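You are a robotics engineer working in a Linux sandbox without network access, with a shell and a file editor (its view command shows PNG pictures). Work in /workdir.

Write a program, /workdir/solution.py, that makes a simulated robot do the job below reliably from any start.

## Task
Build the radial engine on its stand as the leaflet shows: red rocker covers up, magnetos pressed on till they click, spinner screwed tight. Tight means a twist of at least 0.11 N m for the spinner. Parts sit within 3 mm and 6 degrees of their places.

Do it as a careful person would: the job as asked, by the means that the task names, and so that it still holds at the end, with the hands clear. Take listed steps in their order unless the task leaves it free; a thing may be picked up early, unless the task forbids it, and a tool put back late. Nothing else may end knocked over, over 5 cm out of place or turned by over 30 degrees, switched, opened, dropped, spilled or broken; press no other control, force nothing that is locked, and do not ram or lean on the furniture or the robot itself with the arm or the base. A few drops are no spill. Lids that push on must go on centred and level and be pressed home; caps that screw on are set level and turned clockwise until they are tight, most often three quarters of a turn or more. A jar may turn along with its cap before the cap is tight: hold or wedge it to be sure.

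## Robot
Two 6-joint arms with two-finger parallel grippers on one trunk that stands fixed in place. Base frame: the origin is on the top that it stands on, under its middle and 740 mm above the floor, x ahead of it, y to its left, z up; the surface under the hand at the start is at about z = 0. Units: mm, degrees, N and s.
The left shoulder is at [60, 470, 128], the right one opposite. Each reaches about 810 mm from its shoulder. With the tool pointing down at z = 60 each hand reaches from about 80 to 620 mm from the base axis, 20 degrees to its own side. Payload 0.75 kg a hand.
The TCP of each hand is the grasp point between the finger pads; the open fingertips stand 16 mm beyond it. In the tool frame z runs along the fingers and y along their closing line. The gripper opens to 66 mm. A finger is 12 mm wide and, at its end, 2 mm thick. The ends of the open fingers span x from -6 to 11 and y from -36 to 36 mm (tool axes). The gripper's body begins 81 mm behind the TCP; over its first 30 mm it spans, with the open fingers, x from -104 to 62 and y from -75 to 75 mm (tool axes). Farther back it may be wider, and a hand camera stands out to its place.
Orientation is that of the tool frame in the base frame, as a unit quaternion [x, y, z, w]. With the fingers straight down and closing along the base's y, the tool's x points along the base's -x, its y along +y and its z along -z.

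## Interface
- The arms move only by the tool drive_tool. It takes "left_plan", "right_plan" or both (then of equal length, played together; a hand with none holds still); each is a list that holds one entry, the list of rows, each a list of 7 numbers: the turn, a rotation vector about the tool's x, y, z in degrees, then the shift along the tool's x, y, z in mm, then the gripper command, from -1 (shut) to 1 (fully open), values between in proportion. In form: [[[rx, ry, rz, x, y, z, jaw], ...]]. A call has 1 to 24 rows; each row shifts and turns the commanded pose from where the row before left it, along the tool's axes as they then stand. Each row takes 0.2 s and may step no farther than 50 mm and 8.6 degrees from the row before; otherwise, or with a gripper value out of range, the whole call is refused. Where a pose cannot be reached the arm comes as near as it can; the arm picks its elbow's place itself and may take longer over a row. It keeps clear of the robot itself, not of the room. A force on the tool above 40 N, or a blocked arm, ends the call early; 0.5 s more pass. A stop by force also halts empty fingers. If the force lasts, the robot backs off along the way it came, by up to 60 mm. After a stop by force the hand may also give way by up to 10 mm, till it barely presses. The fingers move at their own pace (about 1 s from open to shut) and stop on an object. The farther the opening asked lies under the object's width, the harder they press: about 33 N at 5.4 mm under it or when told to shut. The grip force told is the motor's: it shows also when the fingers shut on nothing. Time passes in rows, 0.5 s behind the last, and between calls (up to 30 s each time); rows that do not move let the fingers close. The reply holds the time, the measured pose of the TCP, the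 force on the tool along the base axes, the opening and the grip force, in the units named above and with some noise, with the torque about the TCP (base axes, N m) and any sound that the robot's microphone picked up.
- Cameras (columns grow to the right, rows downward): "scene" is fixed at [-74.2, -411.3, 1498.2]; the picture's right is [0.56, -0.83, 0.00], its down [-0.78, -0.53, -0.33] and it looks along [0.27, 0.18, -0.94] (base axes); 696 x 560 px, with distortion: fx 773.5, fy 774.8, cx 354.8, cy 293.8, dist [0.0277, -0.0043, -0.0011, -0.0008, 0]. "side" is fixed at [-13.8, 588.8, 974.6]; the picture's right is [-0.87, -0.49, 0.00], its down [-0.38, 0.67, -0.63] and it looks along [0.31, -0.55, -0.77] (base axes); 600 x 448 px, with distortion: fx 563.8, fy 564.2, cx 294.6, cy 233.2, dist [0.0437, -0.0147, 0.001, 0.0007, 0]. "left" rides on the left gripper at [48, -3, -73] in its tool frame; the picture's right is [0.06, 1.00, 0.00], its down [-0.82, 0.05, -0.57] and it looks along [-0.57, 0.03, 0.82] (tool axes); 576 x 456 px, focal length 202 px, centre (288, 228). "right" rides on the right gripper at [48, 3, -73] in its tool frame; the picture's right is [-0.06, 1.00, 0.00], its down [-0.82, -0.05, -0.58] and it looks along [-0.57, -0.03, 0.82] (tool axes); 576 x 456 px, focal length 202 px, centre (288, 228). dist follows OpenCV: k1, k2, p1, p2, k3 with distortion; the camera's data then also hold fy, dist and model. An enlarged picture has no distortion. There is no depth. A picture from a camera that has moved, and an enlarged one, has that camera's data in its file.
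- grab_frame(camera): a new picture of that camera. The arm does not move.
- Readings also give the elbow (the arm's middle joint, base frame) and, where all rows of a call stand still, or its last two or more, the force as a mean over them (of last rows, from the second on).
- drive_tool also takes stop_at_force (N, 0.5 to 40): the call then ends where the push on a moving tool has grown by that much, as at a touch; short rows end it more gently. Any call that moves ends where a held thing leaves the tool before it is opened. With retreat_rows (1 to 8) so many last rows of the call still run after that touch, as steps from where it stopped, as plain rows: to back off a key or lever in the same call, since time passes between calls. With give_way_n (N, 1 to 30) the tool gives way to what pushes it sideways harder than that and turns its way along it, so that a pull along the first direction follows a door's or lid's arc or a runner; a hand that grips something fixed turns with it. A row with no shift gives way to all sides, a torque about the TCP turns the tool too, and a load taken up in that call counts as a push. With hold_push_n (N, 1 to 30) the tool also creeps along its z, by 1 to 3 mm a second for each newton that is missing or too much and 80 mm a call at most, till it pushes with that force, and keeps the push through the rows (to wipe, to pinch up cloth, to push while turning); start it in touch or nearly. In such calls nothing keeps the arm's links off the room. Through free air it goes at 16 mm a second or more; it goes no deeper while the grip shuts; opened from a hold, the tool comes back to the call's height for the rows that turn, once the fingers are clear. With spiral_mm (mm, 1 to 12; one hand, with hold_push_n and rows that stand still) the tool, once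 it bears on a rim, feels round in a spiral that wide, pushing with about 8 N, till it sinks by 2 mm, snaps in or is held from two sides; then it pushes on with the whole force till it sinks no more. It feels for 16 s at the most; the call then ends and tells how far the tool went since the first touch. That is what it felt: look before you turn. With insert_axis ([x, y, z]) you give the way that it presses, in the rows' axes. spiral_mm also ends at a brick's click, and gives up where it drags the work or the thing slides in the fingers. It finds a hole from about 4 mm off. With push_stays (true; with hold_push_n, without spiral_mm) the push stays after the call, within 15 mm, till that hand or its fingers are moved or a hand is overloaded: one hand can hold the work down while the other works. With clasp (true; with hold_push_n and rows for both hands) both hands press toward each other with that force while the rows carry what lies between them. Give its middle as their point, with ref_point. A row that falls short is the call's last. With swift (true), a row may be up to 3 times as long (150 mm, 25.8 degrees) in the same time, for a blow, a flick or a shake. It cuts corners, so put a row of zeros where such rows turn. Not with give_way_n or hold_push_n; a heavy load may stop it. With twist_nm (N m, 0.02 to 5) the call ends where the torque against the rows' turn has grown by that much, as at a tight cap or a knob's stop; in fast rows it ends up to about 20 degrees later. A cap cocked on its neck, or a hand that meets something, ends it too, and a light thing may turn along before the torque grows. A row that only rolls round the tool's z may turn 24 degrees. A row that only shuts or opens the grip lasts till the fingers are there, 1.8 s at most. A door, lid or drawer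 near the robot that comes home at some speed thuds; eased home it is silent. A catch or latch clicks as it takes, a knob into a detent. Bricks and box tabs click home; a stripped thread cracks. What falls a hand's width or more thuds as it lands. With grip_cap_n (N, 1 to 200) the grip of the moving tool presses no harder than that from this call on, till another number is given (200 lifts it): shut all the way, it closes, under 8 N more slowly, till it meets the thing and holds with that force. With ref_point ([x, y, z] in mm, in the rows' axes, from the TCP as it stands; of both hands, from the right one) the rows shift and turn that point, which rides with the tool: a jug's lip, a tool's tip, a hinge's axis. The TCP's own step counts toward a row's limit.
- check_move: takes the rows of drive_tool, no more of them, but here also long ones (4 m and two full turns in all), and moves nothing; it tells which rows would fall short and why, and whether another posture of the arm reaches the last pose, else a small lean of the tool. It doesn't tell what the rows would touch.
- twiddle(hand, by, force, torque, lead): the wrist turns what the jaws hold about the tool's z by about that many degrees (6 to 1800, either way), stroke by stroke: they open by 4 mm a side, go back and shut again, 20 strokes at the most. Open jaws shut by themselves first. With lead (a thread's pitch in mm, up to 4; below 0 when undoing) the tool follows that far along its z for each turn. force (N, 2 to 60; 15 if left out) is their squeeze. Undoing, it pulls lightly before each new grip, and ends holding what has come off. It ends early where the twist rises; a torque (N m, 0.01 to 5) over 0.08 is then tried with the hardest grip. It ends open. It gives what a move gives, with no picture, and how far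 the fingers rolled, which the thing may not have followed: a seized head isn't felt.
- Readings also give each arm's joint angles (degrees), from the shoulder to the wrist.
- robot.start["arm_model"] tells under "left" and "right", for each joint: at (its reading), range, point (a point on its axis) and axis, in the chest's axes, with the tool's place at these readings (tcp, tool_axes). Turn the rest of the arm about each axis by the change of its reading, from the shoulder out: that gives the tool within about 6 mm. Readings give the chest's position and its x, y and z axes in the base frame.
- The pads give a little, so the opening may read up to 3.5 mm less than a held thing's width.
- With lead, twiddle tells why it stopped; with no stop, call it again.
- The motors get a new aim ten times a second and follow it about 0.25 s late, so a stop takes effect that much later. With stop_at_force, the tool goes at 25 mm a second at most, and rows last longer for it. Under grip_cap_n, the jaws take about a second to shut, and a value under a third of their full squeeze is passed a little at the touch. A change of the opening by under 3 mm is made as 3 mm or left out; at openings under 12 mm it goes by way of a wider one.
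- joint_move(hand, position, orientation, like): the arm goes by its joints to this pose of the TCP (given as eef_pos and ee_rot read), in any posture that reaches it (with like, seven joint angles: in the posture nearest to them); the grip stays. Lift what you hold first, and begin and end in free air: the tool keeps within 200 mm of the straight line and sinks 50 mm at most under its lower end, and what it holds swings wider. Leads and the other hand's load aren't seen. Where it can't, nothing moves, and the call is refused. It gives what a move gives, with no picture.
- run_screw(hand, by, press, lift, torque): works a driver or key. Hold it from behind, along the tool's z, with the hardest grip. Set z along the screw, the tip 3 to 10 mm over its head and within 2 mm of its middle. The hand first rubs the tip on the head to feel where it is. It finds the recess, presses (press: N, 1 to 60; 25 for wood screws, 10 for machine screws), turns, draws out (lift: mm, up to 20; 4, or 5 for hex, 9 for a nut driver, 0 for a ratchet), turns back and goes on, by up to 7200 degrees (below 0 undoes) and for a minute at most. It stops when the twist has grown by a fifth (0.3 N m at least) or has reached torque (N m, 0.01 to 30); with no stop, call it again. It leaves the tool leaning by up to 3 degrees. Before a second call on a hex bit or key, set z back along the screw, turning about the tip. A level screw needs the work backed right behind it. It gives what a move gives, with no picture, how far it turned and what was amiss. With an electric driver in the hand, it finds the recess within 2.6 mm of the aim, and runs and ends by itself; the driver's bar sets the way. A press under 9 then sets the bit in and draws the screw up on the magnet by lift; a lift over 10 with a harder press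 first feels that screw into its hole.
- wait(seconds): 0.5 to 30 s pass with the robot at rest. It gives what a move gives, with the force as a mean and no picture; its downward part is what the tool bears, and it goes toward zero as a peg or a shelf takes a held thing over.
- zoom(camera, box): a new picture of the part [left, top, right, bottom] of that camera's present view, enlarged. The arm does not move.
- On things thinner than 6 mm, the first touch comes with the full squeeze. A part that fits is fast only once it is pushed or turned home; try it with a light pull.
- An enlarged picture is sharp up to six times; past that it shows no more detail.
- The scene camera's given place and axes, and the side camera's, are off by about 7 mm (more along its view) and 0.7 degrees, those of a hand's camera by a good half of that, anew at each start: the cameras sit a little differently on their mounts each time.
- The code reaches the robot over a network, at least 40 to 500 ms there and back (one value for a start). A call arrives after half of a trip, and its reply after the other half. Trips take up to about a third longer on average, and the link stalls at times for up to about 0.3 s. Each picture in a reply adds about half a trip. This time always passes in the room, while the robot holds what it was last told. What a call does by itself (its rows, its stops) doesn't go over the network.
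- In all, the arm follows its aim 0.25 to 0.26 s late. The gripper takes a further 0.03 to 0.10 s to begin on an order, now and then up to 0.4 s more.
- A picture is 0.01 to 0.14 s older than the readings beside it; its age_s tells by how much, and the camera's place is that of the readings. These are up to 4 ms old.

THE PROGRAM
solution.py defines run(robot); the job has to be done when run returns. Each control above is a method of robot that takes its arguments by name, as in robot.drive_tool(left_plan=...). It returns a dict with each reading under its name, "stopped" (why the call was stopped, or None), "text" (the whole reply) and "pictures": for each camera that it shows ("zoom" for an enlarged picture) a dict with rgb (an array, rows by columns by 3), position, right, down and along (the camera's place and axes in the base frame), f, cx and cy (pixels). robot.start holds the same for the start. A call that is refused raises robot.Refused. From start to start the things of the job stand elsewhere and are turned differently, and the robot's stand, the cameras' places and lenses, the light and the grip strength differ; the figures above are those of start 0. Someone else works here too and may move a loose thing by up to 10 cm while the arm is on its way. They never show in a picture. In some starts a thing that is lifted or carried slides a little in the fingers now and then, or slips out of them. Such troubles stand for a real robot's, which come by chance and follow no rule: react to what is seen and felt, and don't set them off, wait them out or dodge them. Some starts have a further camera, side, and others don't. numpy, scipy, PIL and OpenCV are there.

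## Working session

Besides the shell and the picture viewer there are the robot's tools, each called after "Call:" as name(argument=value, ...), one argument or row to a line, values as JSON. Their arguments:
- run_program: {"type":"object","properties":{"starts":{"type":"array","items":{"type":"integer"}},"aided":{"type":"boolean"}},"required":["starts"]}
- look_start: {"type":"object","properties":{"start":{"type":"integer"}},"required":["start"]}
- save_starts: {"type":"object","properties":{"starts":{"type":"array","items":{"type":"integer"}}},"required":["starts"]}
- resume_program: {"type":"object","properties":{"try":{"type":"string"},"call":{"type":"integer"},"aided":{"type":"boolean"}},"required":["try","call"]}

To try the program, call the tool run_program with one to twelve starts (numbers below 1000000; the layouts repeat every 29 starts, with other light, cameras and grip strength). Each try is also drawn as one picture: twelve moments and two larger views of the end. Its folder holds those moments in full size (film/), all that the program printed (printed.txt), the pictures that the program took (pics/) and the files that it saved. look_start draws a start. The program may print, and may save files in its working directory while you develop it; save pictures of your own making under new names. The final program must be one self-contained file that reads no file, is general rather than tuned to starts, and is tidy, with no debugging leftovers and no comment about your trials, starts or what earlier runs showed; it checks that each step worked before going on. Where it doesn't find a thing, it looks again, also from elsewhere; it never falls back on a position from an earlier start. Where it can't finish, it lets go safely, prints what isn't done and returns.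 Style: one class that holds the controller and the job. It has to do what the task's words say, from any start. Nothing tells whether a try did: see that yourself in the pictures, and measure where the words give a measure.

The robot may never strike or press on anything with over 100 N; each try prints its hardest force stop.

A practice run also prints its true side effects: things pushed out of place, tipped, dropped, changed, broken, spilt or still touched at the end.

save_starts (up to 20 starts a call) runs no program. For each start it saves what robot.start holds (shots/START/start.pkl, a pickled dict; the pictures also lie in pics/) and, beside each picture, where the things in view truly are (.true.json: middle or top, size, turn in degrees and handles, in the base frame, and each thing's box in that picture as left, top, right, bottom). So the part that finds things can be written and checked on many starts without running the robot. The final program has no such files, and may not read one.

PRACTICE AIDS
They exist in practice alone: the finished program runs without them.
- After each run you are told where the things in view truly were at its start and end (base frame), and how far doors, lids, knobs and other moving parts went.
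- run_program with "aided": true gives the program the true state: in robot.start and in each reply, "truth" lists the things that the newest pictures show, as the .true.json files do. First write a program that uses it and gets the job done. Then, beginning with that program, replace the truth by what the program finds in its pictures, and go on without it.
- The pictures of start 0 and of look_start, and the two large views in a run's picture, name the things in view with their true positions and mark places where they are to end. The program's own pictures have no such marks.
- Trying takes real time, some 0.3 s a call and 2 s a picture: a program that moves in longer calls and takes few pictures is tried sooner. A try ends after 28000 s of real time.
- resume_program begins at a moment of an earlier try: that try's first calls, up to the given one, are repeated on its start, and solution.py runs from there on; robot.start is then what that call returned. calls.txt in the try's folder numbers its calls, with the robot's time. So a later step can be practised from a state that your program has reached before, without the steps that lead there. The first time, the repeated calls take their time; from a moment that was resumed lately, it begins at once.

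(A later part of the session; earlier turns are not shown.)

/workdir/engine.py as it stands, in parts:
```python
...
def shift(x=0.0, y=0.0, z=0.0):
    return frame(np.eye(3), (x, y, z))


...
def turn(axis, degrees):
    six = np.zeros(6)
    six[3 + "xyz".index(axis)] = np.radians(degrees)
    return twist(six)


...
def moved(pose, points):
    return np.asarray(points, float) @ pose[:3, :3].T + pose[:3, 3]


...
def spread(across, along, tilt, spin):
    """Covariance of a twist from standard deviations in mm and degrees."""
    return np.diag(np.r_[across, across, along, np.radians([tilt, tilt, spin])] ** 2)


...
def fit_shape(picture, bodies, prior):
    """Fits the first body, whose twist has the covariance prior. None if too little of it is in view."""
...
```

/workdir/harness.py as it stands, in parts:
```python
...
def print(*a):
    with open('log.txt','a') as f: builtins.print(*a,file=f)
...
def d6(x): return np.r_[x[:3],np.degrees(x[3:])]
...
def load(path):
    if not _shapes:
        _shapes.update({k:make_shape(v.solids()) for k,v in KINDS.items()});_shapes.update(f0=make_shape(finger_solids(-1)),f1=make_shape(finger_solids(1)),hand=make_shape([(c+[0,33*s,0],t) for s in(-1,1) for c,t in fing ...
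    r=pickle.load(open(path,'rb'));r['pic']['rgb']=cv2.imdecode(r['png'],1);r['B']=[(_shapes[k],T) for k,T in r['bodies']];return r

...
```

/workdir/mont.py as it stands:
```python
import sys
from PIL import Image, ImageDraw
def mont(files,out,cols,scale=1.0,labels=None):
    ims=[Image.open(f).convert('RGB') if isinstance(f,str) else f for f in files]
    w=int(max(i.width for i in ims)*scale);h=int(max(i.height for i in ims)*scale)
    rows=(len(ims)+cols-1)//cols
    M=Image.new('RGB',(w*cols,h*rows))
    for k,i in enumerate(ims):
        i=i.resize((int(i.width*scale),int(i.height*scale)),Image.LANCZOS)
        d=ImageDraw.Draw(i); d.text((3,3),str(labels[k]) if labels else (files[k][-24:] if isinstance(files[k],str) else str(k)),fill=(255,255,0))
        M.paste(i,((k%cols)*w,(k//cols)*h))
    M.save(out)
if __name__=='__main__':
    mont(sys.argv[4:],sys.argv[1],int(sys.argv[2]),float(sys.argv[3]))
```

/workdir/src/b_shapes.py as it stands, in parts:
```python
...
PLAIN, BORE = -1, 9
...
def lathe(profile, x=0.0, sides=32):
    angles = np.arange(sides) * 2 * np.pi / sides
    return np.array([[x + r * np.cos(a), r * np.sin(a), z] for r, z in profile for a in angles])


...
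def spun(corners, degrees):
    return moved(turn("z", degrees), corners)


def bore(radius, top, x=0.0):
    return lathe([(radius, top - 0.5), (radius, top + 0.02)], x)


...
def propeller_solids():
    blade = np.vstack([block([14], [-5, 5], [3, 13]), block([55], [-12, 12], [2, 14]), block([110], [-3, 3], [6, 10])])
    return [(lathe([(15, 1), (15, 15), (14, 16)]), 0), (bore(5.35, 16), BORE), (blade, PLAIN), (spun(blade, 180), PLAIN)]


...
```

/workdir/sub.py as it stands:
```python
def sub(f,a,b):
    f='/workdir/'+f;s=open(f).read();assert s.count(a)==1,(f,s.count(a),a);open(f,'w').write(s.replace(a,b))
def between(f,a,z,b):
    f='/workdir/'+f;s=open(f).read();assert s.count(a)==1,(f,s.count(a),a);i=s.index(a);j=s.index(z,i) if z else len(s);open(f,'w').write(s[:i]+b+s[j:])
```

```bash
cd /workdir; cat harness.py offl.py log.sh bl.py t21.py
```

```text
"""Development wrapper: logs every fit, draws overlays."""
import sys,pickle,time,json,os
sys.path.insert(0,'/workdir')
import numpy as np,cv2
import engine as E
from engine import *
np.set_printoptions(precision=2,suppress=True,linewidth=220)
import builtins
def print(*a):
    with open('log.txt','a') as f: builtins.print(*a,file=f)
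def both(*a): print('!!',*a);builtins.print(*a)
E.print=both
def d6(x): return np.r_[x[:3],np.degrees(x[3:])]
def overlay(pic,bodies,gain=1.6):
    im=np.clip(255*(pic['rgb']/255.)**(1/gain),0,255).astype(np.uint8).copy()
    w=visible_edges(pic,bodies,3);u=projected_edges(pic,*bodies[0],w)[0]
    for x,y in np.round(u).astype(int): im[y,x]=(0,255,0)
    return im
NAMES={'engine stand':'stand','exhaust ring':'ring','cam drum':'drum','engine cylinder':'cylinder','front crankcase':'cover','planet gear':'planet','sun gear':'sun','nose case':'nose'}
def truth_parts(things):
    out=[]
    for t in things:
        k=NAMES.get(t['name'])
        if not k: continue
        T=shift(t['centre'][0],t['centre'][1],t['foot_top_z'][0])@turn('z',t['yaw'])
        if k=='cover': T=T@shift(y=2)
        if k=='cylinder': T=T@shift(x=-1)
        out.append((k,T))
        if k=='ring': out+=[('magneto',T@shift(128,0)),('magneto',T@shift(128,-48)),('spinner',T@shift(73,130))]
        if k=='nose': out.append(('propeller',T@shift(-72,-100)@turn('z',90)))
    return out
class Logged(EngineBuilder):
    def __init__(s,robot):
        s.n=0;s.t0=time.time();os.makedirs('fits',exist_ok=True);s.ctx=None
        real=E.fit_shape
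        def spy(pic,bodies,prior):
            t=time.process_time();fit=real(pic,bodies,prior);arm,part=s.ctx or (None,None);kind=part.kind if part else 'hand'
            where='' if part is None or part.bearer is None else 'fitted' if part.bearer is s.stand else 'held'
            names={id(v):k for k,v in s.shapes.items()};names.update({id(s.finger_shapes[0]):'f0',id(s.finger_shapes[1]):'f1',id(s.open_hand):'hand'})
            ok,jpg=cv2.imencode('.png',pic['rgb'])
            rec=dict(pic={k:v for k,v in pic.items() if k in('f','cx','cy')},png=jpg,bodies=[(names[id(a)],b) for a,b in bodies],prior=prior,fit=fit and vars(fit),kind=kind,where=where,
                     arm=arm and arm.name,joints=arm and arm.joints,camera=arm and s.camera_pose(arm),index=part and [p is part for p in s.parts].index(True),t=s.reply['t'])
            pickle.dump(rec,open(f'fits/{s.n:03d}.pkl','wb'))
            if fit: print(f'  [{s.n}] t={s.reply["t"]} {kind} {where} score {fit.score:.2f} n{fit.count} tw',d6(fit.twist),'sd',d6(np.sqrt(prior.diagonal())).round(1),f'{time.process_time()-t:.1f}s')
            else: print(f'  [{s.n}] {kind} {where} not in view')
            s.n+=1;return fit
        E.fit_shape=spy
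        super().__init__(robot)
    def measure(s,arm,part,pic):
        s.ctx=arm,part;r=super().measure(arm,part,pic);s.ctx=None;return r
    def move_joints(s,arm,targets,pace,free):
        q0=arm.joints;lag=arm.lag.copy();super().move_joints(arm,targets,pace,free)
        with open('moves.pkl','ab') as f: pickle.dump(dict(arm=arm.name,q0=q0,q=arm.joints,aim=arm.aim_joints,target=targets[-1],J=s.forward(arm,arm.joints)[1],F=s.reply[arm.name+'_ft_force'],T=s.reply[arm.name+'_wrist_torque'],pace=pace,free=free,t=s.reply['t'],lag=lag,caller=sys._getframe(1).f_code.co_name,held=arm.held and arm.held.kind),f)
    def lower(s,arm,goal,point,height,stride,slack=0.0,push=4.0):
        s.low=goal;r=super().lower(arm,goal,point,height,stride,slack,push);print('  lower to %.1f ->'%height,r);return r
    def steer(s,arm,step,point):
        r=super().steer(arm,step,point);m=-d6(s.miss(arm,s.low,point))
        if getattr(s,'seat',None): m=d6(np.r_[s.offset(arm.held,s.seat),untwist(inverse(s.seat_pose(s.seat))@s.pose(arm.held))[3:]])
        print('   s %4.1f | %5.2f %5.2f %6.1f | %5.2f %5.2f %5.2f | F %s w %s'%(step[2],*m,s.reply[arm.name+'_ft_force'],s.reply[arm.name+'_grip_width']));return r
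    def is_there(s,part):
        a=s.pose(part);r=super().is_there(part);b=s.pose(part)
        print('FOUND' if r else 'MIRAGE',part.kind,a[:2,3].round(),round(heading(a)),'->',b[:3,3].round(1),round(heading(b)),'overlap %.2f'%np.mean(s.gaps(part,b)<2.5));return r
    def search(s,views,near,radius,u):
        print('SEARCH',[k[:3] for k in MARKS if s.missing(k)],np.round(near),len(views));super().search(views,near,radius,u)
    def prepare(s):
        super().prepare();save(s,'start')
    def fit_one(s,kind,seats):
        i=sum(p.bearer is s.stand for p in s.parts);print('STEP',i,kind);r=super().fit_one(kind,seats);save(s,str(i));return r
    def overview(s,arm,x,y,yaw):
        real=E.colour_maps
        def spy(pics,cam):
            pickle.dump(([dict(f=p['f'],cx=p['cx'],cy=p['cy'],png=cv2.imencode('.png',p['rgb'])[1]) for p in pics],cam),open('view_%04d.pkl'%s.robot.n,'wb'));return real(pics,cam)
        E.colour_maps=spy
        try: return super().overview(arm,x,y,yaw)
        finally: E.colour_maps=real
    def pick(s,arm,part,grip):
        tool=s.pose(part)@grip;print('PICK',arm.name,part.kind,s.pose(part)[:3,3].round(),'tool z',tool[:3,2].round(2),'yaw %.0f'%wrapped(heading(tool)+180))
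        super().pick(arm,part,grip);print('in hand',d6(untwist(inverse(s.own_pose(part))@inverse(grip))),s.reply[arm.name+'_grip_width'],s.reply[arm.name+'_finger_force'])
    def slide_on(s,arm,part,seat):
        s.seat=seat
        try: r=super().slide_on(arm,part,seat)
        finally: s.seat=None
        s.tell(arm,part,seat,'slid %s'%r);return r
    def ease_in(s,arm,part,seat):
        s.seat=seat
        try: r=super().ease_in(arm,part,seat)
        finally: s.seat=None
        s.tell(arm,part,seat,'slid %s'%r);return r
    def slid_since(s,part,before):
        r=super().slid_since(part,before)
        if (r>(1.5,3)).any(): print('SLIDE',part.kind,d6(untwist(shift(*-PAD)@s.own_pose(part)@inverse(before)@shift(*PAD))),s.reply['t'])
        return r
    def inspect(s,arm,part,spot):
        b=s.own_pose(part);super().inspect(arm,part,spot);print('INSPECT',d6(untwist(shift(*-PAD)@s.own_pose(part)@inverse(b)@shift(*PAD))))
    def release(s,arm,part,seat):
        r=super().release(arm,part,seat);s.tell(arm,part,seat,'left %s'%r);return r
    def wind(s,arm):
        n=len(s.twists);r=super().wind(arm);print('wind',r,s.twists[n:],arm.joints[5]);return r
    def tell(s,arm,part,seat,word):
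        print(word,d6(untwist(inverse(s.seat_pose(seat))@s.pose(part))),s.reply[arm.name+'_ft_force'],s.reply[arm.name+'_grip_width'],s.reply['t'])
    def from_truth(s):
        for k,T in truth_parts(s.robot.start['truth']):
            p=s.new_part(k,T,spread(4,.3,.2,3 if k in('stand','cylinder','cover','propeller') else 7 if k in('planet','sun') else .01))
            if k=='stand': s.stand=p
    def of(s,k): return [p for p in s.parts if p.kind==k]
_shapes={}
def load(path):
    if not _shapes:
        _shapes.update({k:make_shape(v.solids()) for k,v in KINDS.items()});_shapes.update(f0=make_shape(finger_solids(-1)),f1=make_shape(finger_solids(1)),hand=make_shape([(c+[0,33*s,0],t) for s in(-1,1) for c,t in finger_solids(s)]))
    r=pickle.load(open(path,'rb'));r['pic']['rgb']=cv2.imdecode(r['png'],1);r['B']=[(_shapes[k],T) for k,T in r['bodies']];return r

class Counted:
    """robot proxy that counts calls"""
    def __init__(s,robot,start=None,n=0): s.r=robot;s.start=start or robot.start;s.n=n;s.Refused=robot.Refused
    def __getattr__(s,name):
        f=getattr(s.r,name)
        def call(*a,**k):
            r=f(*a,**k);s.n+=1
            if k.get('hold_push_n') or name=='twiddle': print('   TEXT',[l for l in r['text'].split('\n') if not l.startswith(('left_','right_','chest','t:','right joints','left joints')) or l.startswith('right_mean')])
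            elif r.get('stopped'): print('   STOPPED',s.n,name,r['stopped'])
            for line in r['text'].split('\n'):
                if 'sound' in line.lower() or 'heard' in line.lower(): print('   SOUND',s.n,line)
            return r
        return call
def save(b,name):
    d={k:v for k,v in vars(b).items() if k not in('robot','shapes','finger_shapes','open_hand','ctx')}
    keep=[(p,p.shape,p.traits) for p in b.parts]
    for p in b.parts: p.shape=p.traits=None
    pickle.dump((d,b.robot.start,b.robot.n),open(f'cp_{name}.pkl','wb'))
    for p,a,c in keep: p.shape,p.traits=a,c
    print('== checkpoint',name,'call',b.robot.n,'t',b.reply['t'],'real %.0f'%(time.time()-b.t0))
def restore(robot,path):
    import glob
    d,start,n=pickle.load(open(glob.glob('/workdir/runs/'+path)[0],'rb'));b=Logged(Counted(robot,start,n));vars(b).update(d);b.t0=time.time()
    for p in b.parts: p.shape,p.traits=b.shapes[p.kind],KINDS[p.kind]
    for a in b.left,b.right: a.ways=getattr(a,'ways',np.zeros(6))
    return b
def begin(robot):
    b=Logged(Counted(robot));b.prepare();return b
def whole(robot):
    b=Logged(Counted(robot));b.build();save(b,'end');both('t',b.reply['t'],'real %.0f'%(time.time()-b.t0))
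def do_steps(b,count=99):
    b.last_seen=getattr(b,'last_seen',None)
    for k,seats in b.steps():
        done=[p for p in b.parts if p.kind==k and p.bearer is b.stand]
        seats=[s for s in seats if not any(np.linalg.norm(b.offset(p,s))<8 for p in done)]
        while seats:
            seats=b.persist(functools.partial(b.fit_one,k,seats),7);count-=1
            if not count: return
    b.withdraw()
__all__=[k for k in globals() if not k.startswith('_') and k!='print']
from harness import *
import glob
class Stub:
    class Refused(Exception): pass
    def __init__(s,start): s.start=start;s.n=0
    def check_move(s,**k): s.n+=1;return {'text':'ok'}
def offline(path):
    d,start,n=pickle.load(open(glob.glob('/workdir/runs/'+path)[0],'rb'));b=EngineBuilder(Stub(start));vars(b).update(d)
    for p in b.parts: p.shape,p.traits=b.shapes[p.kind],KINDS[p.kind]
    return b
def left_seats(b,kind):
    for k,seats in b.steps():
        if k==kind:
            done=[p for p in b.parts if p.kind==k and p.bearer is b.stand]
            return [s for s in seats if not any(np.linalg.norm(b.offset(p,s))<8 for p in done)]
def gaps(b,part,tool,opening):
    out=[];pts=b.obstacles(tool,part);local=moved(inverse(tool),pts)
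    for i,c in enumerate(hand_solids(opening)):
        f=ConvexHull(c).equations;g=(local@f[:,:3].T+f[:,3]).max(1);out.append((round(g.min(),1),i,local[g.argmin()].round(0)))
    return sorted(out,key=lambda e:e[0])[:2]
#!/bin/bash
# log.sh RUN [pattern-from] : printed text without the fits
f=$(ls -d /workdir/runs/$1*/log.txt /workdir/runs/$1*/printed.txt 2>/dev/null| head -1)
sed -n "/${2:-.}/,\$p" $f | grep -v '^  \[' | cut -c1-${W:-200}
import sys,glob,re
for f in sorted(glob.glob(f'/workdir/runs/{sys.argv[1]}*/log.txt')):
    L=open(f).read().split('\n');kind='';out=[];last=None;mode=''
    for l in L:
        if l.startswith('STEP'): kind=l.split()[2]
        elif l.startswith('PICK'): mode='pick'
        elif l.startswith('in hand'): mode='in'
        elif l.startswith('   s '): last=l
        elif l.startswith('  lower to') and l.endswith('False') and '-8.0' not in l:
            p=last.split('|');h=p[1].split()[-1];F=re.findall(r'-?[\d.]+',p[3])[2]
            if not(mode=='in' and float(h)<1.5): out.append(f'{kind[:4]}{"(pick)" if mode=="pick" else ""}@{h}/{F}N')
        elif l.startswith('slid False'): out.append('FAIL')
        elif l.startswith('left False'): out.append('BADSIT')
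        elif 'went since' in l and kind!='magneto': out.append('sp')
    print(f.split('/')[-2],' '.join(out))
from offl import *
from PIL import Image
from mont import mont
ims=[];lab=[]
for run in sorted(glob.glob(f'runs/{sys.argv[1]}_*')):
    fs=sorted(glob.glob(run+'/fits/*.pkl'))[::-1]
    r=next((r for r in map(load,fs[:12]) if r['kind']=='stand'),None)
    if r is None or 'built' not in open(run+'/log.txt').read(): continue
    T=r['B'][0][1]@(twist(r['fit']['twist']) if r['fit'] else np.eye(4));im=np.clip(255*(r['pic']['rgb']/255.)**(1/1.6),0,255).astype(np.uint8).copy()
    for a,c in((0,(0,255,0)),(6,(255,0,255)),(-6,(255,0,255))):
        P=moved(T@turn('z',a),[[x,0,130] for x in range(-110,111,4) if abs(x)>(20 if a==0 else 80)]);P=P[P[:,2]>10]
        for u in project(r['pic'],P): cv2.circle(im,tuple(int(v) for v in u),2,c,-1)
    ims.append(Image.fromarray(im));lab.append(run[9:])
mont(ims[:9],'/workdir/v/a.png',3,0.7,lab[:9])
```

```bash
cd /workdir; cat t22.py t23.py t24.py | head -80; python - <<'E'
from sub import *
between('src/b_shapes.py','def propeller_solids','def spinner_solids','''def propeller_solids():
    def section(x, half_chord, half_thickness, pitch):
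        return moved(shift(x, 0, 8) @ turn("x", pitch), lathe([(1, 0)], 0, 24)[:, [2, 0, 1]] * [0, half_chord, half_thickness])

    sections = [section(*entry) for entry in ((14, 7.94, 5.64, 27), (24, 8.46, 4.67, 38), (45, 11.55, 1.64, 29),
                                              (72, 12, 1.82, 21.7), (97, 8.5, 1.5, 16), (110, 3, 1, 14))]
    blade = [(np.vstack(sections[k:k + 2]), 0 if k < 3 else PLAIN) for k in range(5)]
    return [(lathe([(15, 1), (15, 15), (14, 16)]), 0), (bore(5.35, 16), BORE)] + [
        (spun(corners, angle), tone) for corners, tone in blade for angle in (0, 180)]


''')
E
./mk.sh; ./log.sh 032_start31 'STEP 17' | grep -v '^   s'; grep -n propeller runs/032_start31/log.txt
```

```text
from offl import *
from PIL import Image
from mont import mont
ims=[];lab=[]
for run in sys.argv[1:]:
    run='runs/'+run;R=[load(f) for f in sorted(glob.glob(run+'/fits/*.pkl'))[-75:]]
    t0=next(r['t'] for r in R if r['kind']=='propeller' and r['where']=='fitted');seen=set()
    for r in R:
        if r['kind']!='stand' or r['t']<t0 or r['t'] in seen: continue
        seen.add(r['t'])
        T=r['B'][0][1]@(twist(r['fit']['twist']) if r['fit'] else np.eye(4));im=np.clip(255*(r['pic']['rgb']/255.)**(1/1.6),0,255).astype(np.uint8).copy()
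        P=moved(T,[[x,0,130] for x in range(-110,111,4) if abs(x)>20]);P=P[P[:,2]>10]
        for u in project(r['pic'],P): cv2.circle(im,tuple(int(v) for v in u),3,(0,255,0),-1)
        ims.append(Image.fromarray(im));lab.append(f"{run[14:]} {r['t']}")
mont(ims,'/workdir/v/a.png',6,0.36,lab)
from offl import *
from PIL import Image
ims=[]
for run in ['032_start39','032_start42','032_start44','032_start40']:
    n=0
    for f in sorted(glob.glob(f'runs/{run}/fits/*.pkl')):
        r=pickle.load(open(f,'rb'))
        if r['kind']!='propeller' or r['where']!='' or not r['fit']: continue
        n+=1
        if n not in(1,3): continue
        r=load(f);T=r['B'][0][1]@twist(r['fit']['twist'])
        X,Y=np.meshgrid(np.arange(-120,120,.2),np.arange(22,-22,-.2));u=project(r['pic'],moved(T,np.dstack([X,Y,X*0+8]))).astype(np.float32)
        im=cv2.remap(np.clip(255*(r['pic']['rgb']/255.)**(1/1.6),0,255).astype(np.uint8),u,None,cv2.INTER_LINEAR)
        for x in range(-120,120,10):
            for y in range(-20,21,5): cv2.circle(im,(int((x+120)*5),int((22-y)*5)),1,(0,255,0),-1)
        cv2.putText(im,f"{run} eye {inverse(T)[:3,3].round()} f {r['pic']['f']:.0f}",(5,15),0,.5,(255,255,0));ims.append(im)
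Image.fromarray(np.vstack(ims[:5])).save('v/a.png')
from offl import *
from scipy.optimize import least_squares
def solids(p,upto=3):
    st=[(x,*p[3*i:3*i+3]) for i,x in enumerate((14,p[12],p[13],72))];an=np.arange(24)*np.pi/12
    sec=[moved(shift(x,0,8)@turn('x',f),np.c_[an*0,a*np.cos(an),b*np.sin(an)]) for x,a,b,f in st]
    return [(lathe([(15,1),(15,15),(14,16)]),0),(bore(5.35,16),BORE)]+[(spun(np.vstack(sec[i:i+2]),s),0) for i in range(upto) for s in(0,180)]
p0=np.array([8,5,38,8.5,3.6,36.6,11.6,2.2,28,12,1.6,19,24,45.])
R=[]
for run in ['032_start39','032_start42','032_start44','032_start40','032_start45','031_start46']:
    k=0
    for f in sorted(glob.glob(f'runs/{run}/fits/*.pkl')):
        r=pickle.load(open(f,'rb'))
        if r['kind']=='propeller' and r['fit'] and r['fit']['score']>.25:
            k+=1
            if k%2 and (r['where']=='' and k<8 or r['where']=='fitted' and not any(b[0]=='spinner' and np.linalg.norm(b[1][:3,3]-r['bodies'][0][1][:3,3])<30 for b in r['bodies'])):
                r=load(f);r['T']=r['B'][0][1]@twist(r['fit']['twist']);R.append(r)
print(len(R));p=p0
def support(p,T,pic,xs):
    """pixels of the two silhouette lines at xs"""
    X=np.array([14,p[12],p[13],72]);an=np.arange(96)*np.pi/48;out=[]
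    sec=np.array([moved(shift(x,0,8)@turn('x',f),np.c_[an*0,a*np.cos(an),b*np.sin(an)]) for x,(a,b,f) in zip(X,p[:12].reshape(4,3))])
    for s in(0,180):
        e=inverse(T@turn('z',s))[:3,3];ang=np.arctan2(sec[...,1]-e[1],e[2]-sec[...,2])
        for pick in(np.argmax,np.argmin):
            P=sec[np.arange(4),pick(ang,1)];Q=np.c_[xs,np.interp(xs,X,P[:,1]),np.interp(xs,X,P[:,2])];out.append(moved(T@turn('z',s),Q))
    return np.array(out)
xs=np.arange(20,70,1.5);H=np.zeros(len(R))
for i,r in enumerate(R):
    f=fit_shape(r['pic'],[(make_shape(solids(p)),r['T'])]+r['B'][1:],spread(.1,.2,.1,4));H[i]=np.degrees(f.twist[5])
for it,reach in enumerate((10,6,4)):
    obs=[]
    for i,r in enumerate(R):
        T=r['T']@turn('z',H[i]);S=support(p,T,r['pic'],xs);u=project(r['pic'],S);t=np.gradient(u,axis=1);n=t[...,::-1]*[-1,1];n/=np.linalg.norm(n,axis=2)[...,None]
        u=u.reshape(-1,2);n=n.reshape(-1,2);ok=(u>8).all(1)&(u<np.array(r['pic']['rgb'].shape[1::-1])-8).all(1)&(S.reshape(-1,3)[:,2]>20)
        far=cast([(r['B'][0][0].__class__(**{**vars(make_shape(solids(p,0)))}),T)]+r['B'][1:],rays_through(r['pic'],u)).far;ok&=far>np.linalg.norm(S.reshape(-1,3),axis=1)
        o,w=edge_candidates(r['pic'],u,n,reach);obs.append((u+n*o[:,:1],n,ok*np.sqrt(w[:,0].clip(0,1))*S.reshape(-1,3)[:,2]/r['pic']['f']))
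    def res(v):
        return np.concatenate([((project(r['pic'],support(v[:14],r['T']@turn('z',h),r['pic'],xs)).reshape(-1,2)-u)*n).sum(1)*w for r,h,(u,n,w) in zip(R,v[14:],obs)]+[(v[:14]-p0)*np.array([.3,.3,.05]*4+[.2,.2])*.3])
    s=least_squares(res,np.r_[p,H],loss='cauchy',f_scale=.15,diff_step=None,max_nfev=25);p,H=s.x[:14],s.x[14:];e=s.fun[s.fun!=0]
    print(p[:12].reshape(4,3).round(2).tolist(),p[12:],'mad %.2f'%np.median(abs(e)))
print(H.round(1))
STEP 17 propeller
PICK left propeller [333. 150.   8.] tool z [-0. -0. -1.] yaw 169
  lower to 0.0 -> True
in hand [ 1.11 -0.09 -2.4  -0.26 -0.28  0.45] 29.0 28.9
INSPECT [ 0.15 -0.02 -0.22  0.05  0.11  0.23]
  lower to -8.0 -> False
PICK right propeller [201.  -2.   8.] tool z [ 0.  0. -1.] yaw 80
  lower to 0.0 -> True
in hand [-0.29  0.05  0.1   0.34 -0.34  0.22] 28.4 29.2
  lower to 12.0 -> False
   TEXT ['right_mean force: [2.17, 1.24, 8.65]', 'the right tool went since the first touch: [-0.9, -0.4, -16.1]', 'stopped in row 3 (right hand): it sank and bears again, or is held from two sides; t
  lower to 12.0 -> True
  lower to 4.0 -> True
  lower to -0.3 -> True
slid True [-0.1  -0.24 -0.52  0.55  0.02  0.57] [0.1, 0.1, 0.1] 26.7 1479.3
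left True [ 0.01  0.05 -0.4   0.1   0.06  0.69] [-4.3, -2.2, -2.7] 36.8 1486.3
== checkpoint 17 call 918 t 1486.3 real 1511
STEP 18 spinner
PICK right spinner [ 406. -470.    8.] tool z [ 0. -0. -1.] yaw -0
  lower to 0.0 -> True
in hand [-4.8  -0.13 -1.05  0.86  2.56  0.52] 27.0 28.5
SLIDE spinner [-4.4   0.25 -1.1   0.86 -2.56  0.52] 1506.9
  lower to 4.5 -> True
  lower to 4.0 -> True
  lower to -0.3 -> True
slid True [-0.29 -0.36  0.03 -0.08  0.09 -0.35] [1.9, 1.7, 9.9] 27.0 1529.7
left True [-0.37 -0.07  1.52 -0.19 -3.96  0.  ] [1.1, 1.0, -7.3] 36.8 1535.7
  lower to 0.0 -> True
wind False [0.01, 0.0, 0.05, 0.05, 0.01, 0.03, 0.03, 0.04, 0.03, 0.0, 0.0, 0.03, 0.03, 0.01] 171.40425065680165
left True [ 0.07 -0.28 -1.34 -0.41  1.62 -0.  ] [1.0, 1.2, -6.6] 36.8 1587.5
  lower to 0.0 -> True
wind False [0.01, 0.01, 0.05, 0.04, 0.05, 0.08, 0.06, 0.08, 0.06, 0.07, 0.02, 0.07, 0.03, 0.03] 171.09315503266632
left True [-0.04 -0.06 -1.73 -1.21  2.36 -0.  ] [2.8, 2.8, -3.2] 36.8 1644.7
  lower to 0.0 -> True
wind False [-0.01, 0.0, 0.04, 0.08, 0.05, 0.07, 0.06, 0.1, 0.05, 0.04, 0.0, 0.05, 0.04, 0.06] 171.1713473945604
left True [-0.11  0.12 -2.37 -1.58  3.09 -0.  ] [0.8, 0.3, -6.5] 36.8 1700.1
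  lower to 0.0 -> True
wind True [-0.02, 0.0, 0.17, 0.15, 0.18, 0.07, -0.01, -0.08, 0.01, 0.14, 0.1, 0.22, 0.25, 0.19] -66.36889545378718
left True [-0.24 -0.26 -2.54  3.21  0.05 -0.  ] [3.6, 2.7, -4.0] 36.8 1751.5
== checkpoint 18 call 1070 t 1751.5 real 1938
!! The engine is built.
== checkpoint end call 1071 t 1759.0 real 1940
!! t 1759.0 real 1940
39:  [28] t=87.0 propeller  score 0.53 n233 tw [ 5.71 -0.84 -1.45  0.16 -0.03  1.6 ] sd [5.3 5.2 1.2 0.2 0.2 8. ] 0.1s
40:  [29] t=87.0 propeller  score 0.53 n238 tw [ 5.73 -0.78 -1.41  0.26 -0.07  2.4 ] sd [ 8.   7.9  1.2  0.4  0.4 10. ] 0.1s
41:FOUND propeller [346. 144.] 168 -> [341.  145.3   7.9] 170 overlap 0.00
927:STEP 17 propeller
928:PICK left propeller [333. 150.   8.] tool z [-0. -0. -1.] yaw 169
929:  [346] t=1376.8 propeller  score 0.52 n302 tw [-25.15  12.33   0.28   2.81   1.18  -0.7 ] sd [13.2 12.2 12.7  2.3  2.5  3.4] 0.2s
930:  [347] t=1376.8 propeller  score 0.51 n298 tw [-24.98  12.26   0.23   2.49   0.48  -1.32] sd [14.5 13.6 12.7  2.3  2.6  6.9] 0.2s
931:  [348] t=1380.0 propeller  score 0.52 n499 tw [-0.73  0.61  2.78  0.54 -1.83 -0.35] sd [0.6 0.8 0.9 0.5 0.6 1. ] 0.1s
932:  [349] t=1380.0 propeller  score 0.52 n501 tw [-0.71  0.62  2.77  0.56 -1.87 -0.64] sd [6.  6.1 0.9 0.5 0.6 6.1] 0.2s
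938:  [350] t=1390.3 propeller held score 0.48 n489 tw [-0.97 -0.73  1.3   0.23 -0.01 -0.51] sd [1.1 1.  0.8 1.5 1.5 2. ] 0.1s
939:  [351] t=1390.3 propeller held score 0.48 n489 tw [-0.98 -0.73  1.31  0.23 -0.   -0.51] sd [4.2 1.5 4.1 3.4 8.1 3.6] 0.2s
941:  [352] t=1397.1 propeller held score 0.50 n498 tw [-0.18 -0.02  0.26 -0.05  0.11 -0.23] sd [1.  1.  1.1 2.  2.  2.1] 0.1s
942:  [353] t=1397.1 propeller held score 0.50 n497 tw [-0.18 -0.02  0.26 -0.05  0.11 -0.24] sd [4.2 1.5 4.2 3.6 8.2 3.6] 0.2s
953:PICK right propeller [201.  -2.   8.] tool z [ 0.  0. -1.] yaw 80
954:  [354] t=1430.3 propeller  score 0.58 n441 tw [ 7.24  2.64 -0.2  -0.03 -0.07 -3.84] sd [5.  5.1 0.7 0.2 0.2 4. ] 0.1s
955:  [355] t=1430.3 propeller  score 0.57 n443 tw [ 7.25  2.62 -0.21 -0.11 -0.1  -3.95] sd [7.8 7.9 0.8 0.4 0.4 7.2] 0.2s
956:  [356] t=1433.0 propeller  score 0.55 n495 tw [-0.24  0.22 -0.5   0.08  0.07 -0.73] sd [0.4 0.4 0.6 0.2 0.2 0.8] 0.1s
957:  [357] t=1433.0 propeller  score 0.54 n496 tw [-0.23  0.23 -0.49  0.1   0.07 -1.09] sd [6.  6.  0.7 0.4 0.4 6.1] 0.2s
963:  [358] t=1443.7 propeller held score 0.46 n493 tw [-0.14  0.82 -0.54 -0.28  0.43 -0.35] sd [1.  1.  0.8 1.5 1.5 2. ] 0.1s
964:  [359] t=1443.7 propeller held score 0.46 n493 tw [-0.15  0.82 -0.55 -0.29  0.45 -0.32] sd [4.3 1.5 4.1 3.4 8.1 3.6] 0.2s
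966:  [360] t=1450.4 propeller held score 0.47 n494 tw [ 0.04  0.03 -0.    0.13 -0.15  0.01] sd [0.4 0.3 0.6 0.5 0.5 0.8] 0.1s
967:  [361] t=1450.4 propeller held score 0.47 n493 tw [ 0.04  0.03 -0.    0.14 -0.16  0.06] sd [4.2 1.1 4.  3.  8.  3.1] 0.3s
990:  [366] t=1479.3 propeller held score 0.43 n401 tw [-0.16 -0.04  0.19 -0.26 -0.52  0.19] sd [0.3 0.1 0.4 0.1 0.1 0.5] 0.1s
991:  [367] t=1479.3 propeller held score 0.44 n382 tw [-0.05 -0.06  0.25 -0.38 -0.87  1.05] sd [4.2 1.1 4.  3.  8.  3. ] 0.2s
998:  [370] t=1486.3 propeller fitted score 0.25 n294 tw [-0.04  0.09 -0.33  0.07  0.12  0.86] sd [0.6 0.5 1.1 1.  1.  2. ] 0.1s
999:  [371] t=1486.3 propeller fitted score 0.26 n282 tw [ 0.01  0.16 -0.34  0.34 -0.07  1.37] sd [2.1 2.1 4.2 5.1 5.1 5.4] 0.1s
1000:  [372] t=1486.3 propeller fitted score 0.37 n463 tw [ 0.01 -0.07 -0.27  0.04 -0.06 -0.18] sd [0.3 0.1 0.6 0.4 0.4 1.3] 0.1s
1001:  [373] t=1486.3 propeller fitted score 0.37 n467 tw [ 0.01 -0.07 -0.27  0.03 -0.06 -0.18] sd [2.  2.  4.1 5.  5.  5.2] 0.2s
1023:  [384] t=1514.1 propeller fitted score 0.26 n186 tw [ 0.12  0.33  0.53 -0.17 -0.01  0.03] sd [0.3 0.3 0.7 0.2 0.2 0.6] 0.1s
1024:  [385] t=1514.1 propeller fitted score 0.26 n190 tw [ 0.17  0.25  0.74 -0.38 -0.08  0.56] sd [2.  2.  4.1 5.  5.  5. ] 0.1s
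1041:  [388] t=1535.7 propeller fitted score 0.28 n113 tw [-0.    0.13  0.16 -0.07  0.01  0.01] sd [0.2 0.3 0.6 0.2 0.2 0.6] 0.1s
1042:  [389] t=1535.7 propeller fitted score 0.38 n75 tw [ 0.17 -0.17 -0.39 -4.85 -2.9  -0.11] sd [2. 2. 4. 5. 5. 5.] 0.1s
1048:  [394] t=1545.7 propeller fitted score 0.27 n117 tw [-1.28  1.44 -4.56 -1.14  0.2   1.43] sd [0.5 0.6 2.1 0.7 0.7 2.9] 0.1s
1049:  [395] t=1545.7 propeller fitted score 0.27 n107 tw [-1.6   1.42 -3.17 -1.71  0.82 -0.  ] sd [2.1 2.1 4.5 5.  5.  5.8] 0.1s
1060:  [398] t=1587.5 propeller fitted score 0.20 n111 tw [ 0.07 -0.29 -0.62 -0.2   0.11 -0.82] sd [0.3 0.3 0.8 0.5 0.6 2. ] 0.1s
1061:  [399] t=1587.5 propeller fitted score 0.22 n81 tw [ 0.92 -0.02 -4.96 -0.71  0.13  1.14] sd [2.  2.  4.1 5.  5.  5.4] 0.1s
1067:  [404] t=1601.2 propeller fitted score 0.27 n110 tw [-0.21  0.2   0.07 -0.18  0.13  0.22] sd [0.3 0.3 0.7 0.4 0.6 1.7] 0.1s
1068:  [405] t=1601.2 propeller fitted score 0.28 n102 tw [-0.74  0.73  0.97  1.2   1.58 -0.09] sd [2.  2.  4.1 5.  5.  5.3] 0.1s
1080:  [408] t=1644.7 propeller fitted score 0.20 n110 tw [ 0.07 -0.32 -0.43 -0.09 -0.   -0.3 ] sd [0.3 0.2 0.7 0.4 0.6 1.5] 0.1s
1081:  [409] t=1644.7 propeller fitted score 0.24 n88 tw [ 1.02 -1.51 -9.29 -4.34  1.97 -1.69] sd [2.  2.  4.1 5.  5.  5.2] 0.1s
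1087:  [414] t=1658.7 propeller fitted score 0.30 n92 tw [ 0.45 -0.63  0.21 -0.91 -1.64  0.74] sd [1.  1.  2.  3.3 2.9 3.2] 0.1s
1088:  [415] t=1658.7 propeller fitted score 0.27 n87 tw [ 1.41  0.85  2.19  4.31 -7.71  2.98] sd [2.2 2.2 4.5 6.  5.8 5.9] 0.1s
1099:  [418] t=1700.1 propeller fitted score 0.24 n64 tw [ 0.2  -0.23 -0.18 -1.14 -0.84 -0.08] sd [1.  1.  1.4 2.9 2.5 2.4] 0.1s
1100:  [419] t=1700.1 propeller fitted score 0.15 n25 tw [-0.16  1.43 -0.32 -2.   -0.94 -0.3 ] sd [2.2 2.2 4.3 5.8 5.6 5.6] 0.1s
1106:  [424] t=1714.1 propeller fitted score 0.32 n72 tw [ 0.61 -0.38 -0.12 -0.6  -1.37 -0.39] sd [0.7 0.8 1.3 2.7 2.3 2.1] 0.1s
1107:  [425] t=1714.1 propeller fitted score 0.33 n86 tw [ 1.28  0.21 -0.09  1.53 -4.27 -1.15] sd [2.1 2.2 4.2 5.7 5.5 5.4] 0.1s
1118:  [428] t=1751.5 propeller fitted score 0.09 n67 tw [-0.08  0.04 -0.39  1.12  0.31  0.09] sd [0.7 0.8 1.2 2.6 2.2 1.9] 0.1s
1119:  [429] t=1751.5 propeller fitted score 0.19 n66 tw [-3.18 -2.13  2.04  4.61  0.1   0.42] sd [2.1 2.1 4.2 5.6 5.5 5.3] 0.1s
```

```bash
cd /workdir; cat > t25.py <<'E'
from offl import *
from PIL import Image
from mont import mont
for run in sys.argv[1:]:
    print(run);seen=set()
    for f in sorted(glob.glob(f'runs/{run}/fits/*.pkl')):
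        r=pickle.load(open(f,'rb'))
        if r['kind']!='propeller' or not r['fit']: continue
        key=(r['t'],r['pic']['f'],r['pic']['cx'])
        if key in seen: continue
        seen.add(key);r=load(f)
        P=r['prior']+spread(0.01,.01,.01,12);t=time.time()
        g=fit_shape(r['pic'],r['B'],P)
        if g: print(f[-7:-4],r['t'],r['where'].ljust(6),'old %.2f'%r['fit']['score'],d6(r['fit']['twist']),' new %.2f'%g.score,g.count,d6(g.twist),'sd spin %.2f'%np.degrees(np.sqrt(g.doubt[5,5])),'%.1fs'%(time.time()-t))
E
python t25.py 032_start31 032_start34 032_start39 | cut -c1-170
```

```text
032_start31
028 87.0        old 0.53 [ 5.71 -0.84 -1.45  0.16 -0.03  1.6 ]  new 0.50 517 [ 5.77 -0.7  -1.28 -0.04 -0.1   2.43] sd spin 0.30 0.1s
346 1376.8        old 0.52 [-25.15  12.33   0.28   2.81   1.18  -0.7 ]  new 0.55 445 [-24.96  12.52   0.15   3.49   0.53  -1.44] sd spin 0.07 0.2s
348 1380.0        old 0.52 [-0.73  0.61  2.78  0.54 -1.83 -0.35]  new 0.51 544 [-0.73  0.62  2.78  0.58 -1.81 -0.76] sd spin 0.08 0.1s
350 1390.3 held   old 0.48 [-0.97 -0.73  1.3   0.23 -0.01 -0.51]  new 0.49 542 [-0.99 -0.71  1.31  0.29  0.01 -0.47] sd spin 0.07 0.1s
352 1397.1 held   old 0.50 [-0.18 -0.02  0.26 -0.05  0.11 -0.23]  new 0.50 554 [-0.18 -0.    0.25  0.02  0.11  0.03] sd spin 0.07 0.1s
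354 1430.3        old 0.58 [ 7.24  2.64 -0.2  -0.03 -0.07 -3.84]  new 0.55 567 [ 7.21  2.64 -0.3  -0.08 -0.05  6.22] sd spin 0.07 0.2s
356 1433.0        old 0.55 [-0.24  0.22 -0.5   0.08  0.07 -0.73]  new 0.53 561 [-0.22  0.24 -0.48  0.13  0.01 10.  ] sd spin 0.07 0.1s
358 1443.7 held   old 0.46 [-0.14  0.82 -0.54 -0.28  0.43 -0.35]  new 0.47 562 [-0.15  0.85 -0.54 -0.14  0.45 11.29] sd spin 0.07 0.1s
360 1450.4 held   old 0.47 [ 0.04  0.03 -0.    0.13 -0.15  0.01]  new 0.47 551 [ 0.04  0.06  0.01  0.21 -0.17 11.51] sd spin 0.07 0.1s
366 1479.3 held   old 0.43 [-0.16 -0.04  0.19 -0.26 -0.52  0.19]  new 0.37 429 [-0.18 -0.03  0.18 -0.23 -0.49  2.  ] sd spin 0.15 0.1s
370 1486.3 fitted old 0.25 [-0.04  0.09 -0.33  0.07  0.12  0.86]  new 0.17 448 [-0.07  0.16 -0.41  0.31  0.16 -3.68] sd spin 0.08 0.1s
372 1486.3 fitted old 0.37 [ 0.01 -0.07 -0.27  0.04 -0.06 -0.18]  new 0.31 540 [ 0.02 -0.07 -0.26  0.04 -0.06 -0.29] sd spin 0.17 0.1s
384 1514.1 fitted old 0.26 [ 0.12  0.33  0.53 -0.17 -0.01  0.03]  new 0.13 340 [ 0.14  0.32  0.6  -0.17 -0.02 -2.31] sd spin 0.20 0.1s
388 1535.7 fitted old 0.28 [-0.    0.13  0.16 -0.07  0.01  0.01]  new 0.09 286 [ 0.05  0.1   0.35 -0.06  0.01  2.47] sd spin 0.24 0.1s
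394 1545.7 fitted old 0.27 [-1.28  1.44 -4.56 -1.14  0.2   1.43]  new 0.08 313 [-0.38  0.95 -3.77 -0.8   0.3  -3.77] sd spin 0.24 0.1s
398 1587.5 fitted old 0.20 [ 0.07 -0.29 -0.62 -0.2   0.11 -0.82]  new 0.08 340 [-0.09 -0.4  -0.13 -0.26  0.32  2.17] sd spin 0.11 0.2s
404 1601.2 fitted old 0.27 [-0.21  0.2   0.07 -0.18  0.13  0.22]  new 0.12 312 [-0.17  0.21 -0.02 -0.17 -0.    0.74] sd spin 0.21 0.1s
408 1644.7 fitted old 0.20 [ 0.07 -0.32 -0.43 -0.09 -0.   -0.3 ]  new 0.08 334 [ 0.22 -0.47 -0.86 -0.05 -0.26 -4.96] sd spin 0.11 0.2s
414 1658.7 fitted old 0.30 [ 0.45 -0.63  0.21 -0.91 -1.64  0.74]  new 0.09 216 [ 0.08  0.52 -1.94  1.16 -0.17 -0.3 ] sd spin 0.14 0.2s
418 1700.1 fitted old 0.24 [ 0.2  -0.23 -0.18 -1.14 -0.84 -0.08]  new 0.06 221 [ 1.51 -0.63  0.77 -5.67 -6.24 -0.22] sd spin 0.19 0.2s
424 1714.1 fitted old 0.32 [ 0.61 -0.38 -0.12 -0.6  -1.37 -0.39]  new 0.07 188 [ 1.03  1.3  -2.63  3.78 -2.46 -0.8 ] sd spin 0.30 0.2s
428 1751.5 fitted old 0.09 [-0.08  0.04 -0.39  1.12  0.31  0.09]  new 0.06 307 [  0.58  -0.71   0.54  -1.31  -1.13 -12.01] sd spin 0.09 0.2s
032_start34
028 60.1        old 0.57 [ 2.69  0.08 -1.22  0.09 -0.02  0.38]  new 0.55 550 [ 2.73  0.27 -1.01  0.15 -0.02  3.4 ] sd spin 0.25 0.1s
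354 987.1        old 0.57 [14.04  1.22 -0.91  0.24  1.58 -2.93]  new 0.59 526 [14.05  1.2  -0.91  0.27  1.53  4.03] sd spin 0.06 0.3s
356 989.0        old 0.56 [ 0.55  0.78 -0.09 -0.21  0.33 -1.93]  new 0.57 559 [ 0.55  0.76 -0.08 -0.25  0.32  6.89] sd spin 0.08 0.1s
358 996.5 held   old 0.51 [ 0.4   0.3  -0.73  0.17  0.23 -1.94]  new 0.46 541 [ 0.42  0.28 -0.76  0.12  0.18  2.73] sd spin 0.12 0.1s
360 1001.0 held   old 0.52 [ 0.07 -0.   -0.18 -0.08 -0.01 -0.68]  new 0.55 536 [ 0.08 -0.02 -0.17 -0.13 -0.02 10.71] sd spin 0.07 0.1s
362 1026.9        old 0.63 [-3.16 -0.22 -0.74  0.26 -0.01 -3.73]  new 0.61 572 [-3.17 -0.21 -0.77  0.3  -0.02  6.61] sd spin 0.06 0.2s
364 1028.8        old 0.57 [-0.01  0.05 -0.79  0.11 -0.07 -0.42]  new 0.55 576 [-0.03  0.05 -0.82  0.1  -0.07 10.41] sd spin 0.07 0.1s
366 1036.0 held   old 0.52 [-0.4  -0.24 -0.39  0.08  0.19 -0.46]  new 0.52 564 [-0.42 -0.18 -0.39  0.28  0.19 10.78] sd spin 0.07 0.1s
368 1044.9 held   old 0.53 [-0.03  0.   -0.07  0.   -0.04  0.05]  new 0.47 551 [-0.03  0.01 -0.07  0.02 -0.03 -0.91] sd spin 0.24 0.1s
374 1060.8 held   old 0.53 [-0.13  0.03  0.21  0.26  0.32  0.29]  new 0.45 494 [-0.14  0.03  0.18  0.28  0.3   4.77] sd spin 0.10 0.1s
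378 1065.5 fitted old 0.33 [ 0.13 -0.53 -0.13  0.11  0.09  0.4 ]  new 0.20 457 [ 0.11 -0.53 -0.23  0.08  0.09 -2.62] sd spin 0.13 0.1s
380 1065.5 fitted old 0.47 [-0.05 -0.08 -0.33 -0.06 -0.02  0.48]  new 0.40 547 [-0.07 -0.08 -0.36 -0.05  0.03  6.5 ] sd spin 0.11 0.1s
392 1087.8 fitted old 0.34 [-0.15  0.    0.25 -0.01 -0.06  0.02]  new 0.14 395 [ 0.18 -0.12  1.38  0.02 -0.2   2.46] sd spin 0.13 0.2s
396 1104.0 fitted old 0.38 [ 0.05 -0.04 -0.17 -0.01  0.04  0.01]  new 0.14 357 [ 0.25 -0.1   0.52  0.02 -0.01  2.08] sd spin 0.14 0.2s
402 1115.7 fitted old 0.27 [ 0.02  0.19 -0.19 -0.05 -0.02 -0.03]  new 0.15 314 [ 0.26  0.17 -0.44 -0.19  0.04  3.38] sd spin 0.20 0.1s
406 1146.3 fitted old 0.30 [-0.43  0.12 -1.35  0.43  2.02 -0.86]  new 0.08 305 [ 0.74 -0.43 -1.35 -1.38 -1.55 -0.43] sd spin 0.23 0.2s
412 1158.0 fitted old 0.36 [-0.66  0.71  0.82  0.73  1.92 -0.1 ]  new 0.35 262 [ 3.09 -2.04  2.17 -7.37 -8.98  9.59] sd spin 0.30 0.2s
416 1187.8 fitted old 0.25 [ 0.09 -0.35  2.11  1.44  1.63  0.42]  new 0.07 290 [-0.44  0.2   2.57  2.73  3.76  0.68] sd spin 0.22 0.2s
422 1199.4 fitted old 0.25 [-0.12  0.47 -0.1   0.32 -0.3   0.28]  new 0.34 262 [  2.66  -2.14   0.31  -5.8  -11.18   9.73] sd spin 0.27 0.2s
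426 1229.6 fitted old 0.23 [ 0.56  0.48 -1.86  1.88 -2.28 -0.09]  new 0.07 248 [-0.7   2.18 -0.91  8.46  2.63 -4.11] sd spin 0.17 0.2s
432 1241.5 fitted old 0.33 [-0.36  0.    0.45  0.4   1.14  0.21]  new 0.10 251 [ 0.34  0.03  0.34  0.56 -1.34 -4.39] sd spin 0.12 0.2s
436 1261.2 fitted old 0.21 [-0.57  0.48  0.61  2.4   1.97  0.45]  new 0.14 260 [-0.43  1.65 -1.02  4.51  2.04 10.9 ] sd spin 0.14 0.1s
032_start39
028 63.4        old 0.56 [-2.69  3.42 -1.46 -0.05  0.02 -1.67]  new 0.51 552 [-2.71  3.37 -1.42  0.15  0.12  1.43] sd spin 0.30 0.1s
334 904.0        old 0.51 [-8.68 -6.46  2.12 -3.89  2.69  4.75]  new 0.53 576 [-8.65 -6.49  2.07 -3.92  2.62  4.91] sd spin 0.06 0.3s
336 905.9        old 0.51 [-0.15 -0.12  0.14 -0.12 -0.    0.12]  new 0.52 559 [-0.14 -0.14  0.13 -0.16 -0.04  0.12] sd spin 0.08 0.1s
338 912.9 held   old 0.52 [ 0.04  0.61 -0.66 -0.17 -0.2  -0.07]  new 0.54 548 [ 0.05  0.61 -0.66 -0.16 -0.21 -0.02] sd spin 0.07 0.1s
340 917.2 held   old 0.51 [ 0.08  0.03 -0.15  0.08 -0.03  0.11]  new 0.53 543 [ 0.07  0.02 -0.13  0.07 -0.02  0.05] sd spin 0.07 0.1s
342 941.4        old 0.54 [ 1.34  3.62  0.21  0.   -0.03  1.55]  new 0.53 581 [ 1.32  3.64  0.16  0.04 -0.02  1.66] sd spin 0.07 0.2s
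344 943.4        old 0.52 [ 0.3  -0.01 -0.33 -0.01  0.07 -0.06]  new 0.52 562 [ 0.3   0.02 -0.33  0.07  0.07  0.03] sd spin 0.08 0.1s
346 950.4 held   old 0.50 [-0.49 -1.13  0.01 -0.05  0.16  0.04]  new 0.51 543 [-0.49 -1.1   0.02  0.04  0.16  0.06] sd spin 0.08 0.1s
348 958.9 held   old 0.53 [ 0.1   0.01  0.07  0.07 -0.25 -0.01]  new 0.54 537 [ 0.11  0.02  0.08  0.11 -0.25  0.  ] sd spin 0.07 0.1s
354 980.8 held   old 0.50 [-0.01  0.02  1.02  0.46  0.28 -0.02]  new 0.51 478 [-0.01  0.03  1.03  0.47  0.27 -0.07] sd spin 0.07 0.1s
358 985.9 fitted old 0.29 [ 0.2  -0.26  0.08  0.19 -0.1  -0.38]  new 0.33 452 [ 0.26 -0.28  0.13  0.04 -0.29 -0.5 ] sd spin 0.06 0.2s
360 985.9 fitted old 0.47 [-0.02 -0.01 -0.18 -0.05  0.05 -0.19]  new 0.48 537 [-0.03  0.02 -0.18  0.02  0.07 -0.27] sd spin 0.07 0.1s
372 1009.2 fitted old 0.23 [-0.27  0.26  0.12 -0.1  -0.09 -0.02]  new 0.29 385 [-0.25  0.27  0.01 -0.02 -0.06 -0.56] sd spin 0.15 0.1s
376 1022.9 fitted old 0.28 [-0.07 -0.07  0.21  0.   -0.02 -0.01]  new 0.32 319 [-0.01 -0.03 -0.11  0.04  0.01 -0.62] sd spin 0.15 0.1s
382 1026.1 fitted old 0.34 [-0.65 -0.87  2.76 -0.02 -1.37  0.03]  new 0.33 329 [-1.11 -1.29  2.92  0.41  0.84  1.9 ] sd spin 0.21 0.1s
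386 1068.8 fitted old 0.30 [-0.49 -0.31  0.73  0.22 -0.36  0.05]  new 0.41 238 [ 0.33 -2.67  7.68  0.81 -2.01  0.99] sd spin 0.20 0.2s
392 1080.5 fitted old 0.25 [ 0.06 -0.26  2.65  1.44  2.15 -0.38]  new 0.30 247 [ 2.39 -0.19 -2.49 -1.95 -7.59 -5.3 ] sd spin 0.39 0.1s
396 1114.8 fitted old 0.24 [ 0.73  0.2   0.58  0.33 -4.88  0.54]  new 0.19 265 [ 1.72  0.4   2.5  -1.75 -6.86  1.59] sd spin 0.13 0.2s
402 1126.5 fitted old 0.23 [ 0.27 -0.08 -0.24  0.06 -0.62  0.02]  new 0.09 259 [ 0.35  0.24  0.51 -0.32 -0.45  2.8 ] sd spin 0.09 0.1s
406 1155.2 fitted old 0.23 [ 0.22 -0.07  0.29  0.2  -1.48  0.15]  new 0.18 255 [ 0.67  0.77  1.74 -0.19 -1.88  1.64] sd spin 0.12 0.2s
413 1166.9 fitted old 0.33 [ 0.98 -1.21  0.88 15.82 -0.6  -1.77]  new 0.26 268 [ -0.36  -4.05   5.95 -12.44   0.27  -2.01] sd spin 0.37 0.1s
416 1184.5 fitted old 0.08 [ 0.83  0.49  2.1   1.52 -1.32  0.28]  new 0.30 213 [ 0.56 -2.87 -0.05 -8.33  0.18  1.47] sd spin 0.52 0.2s
```

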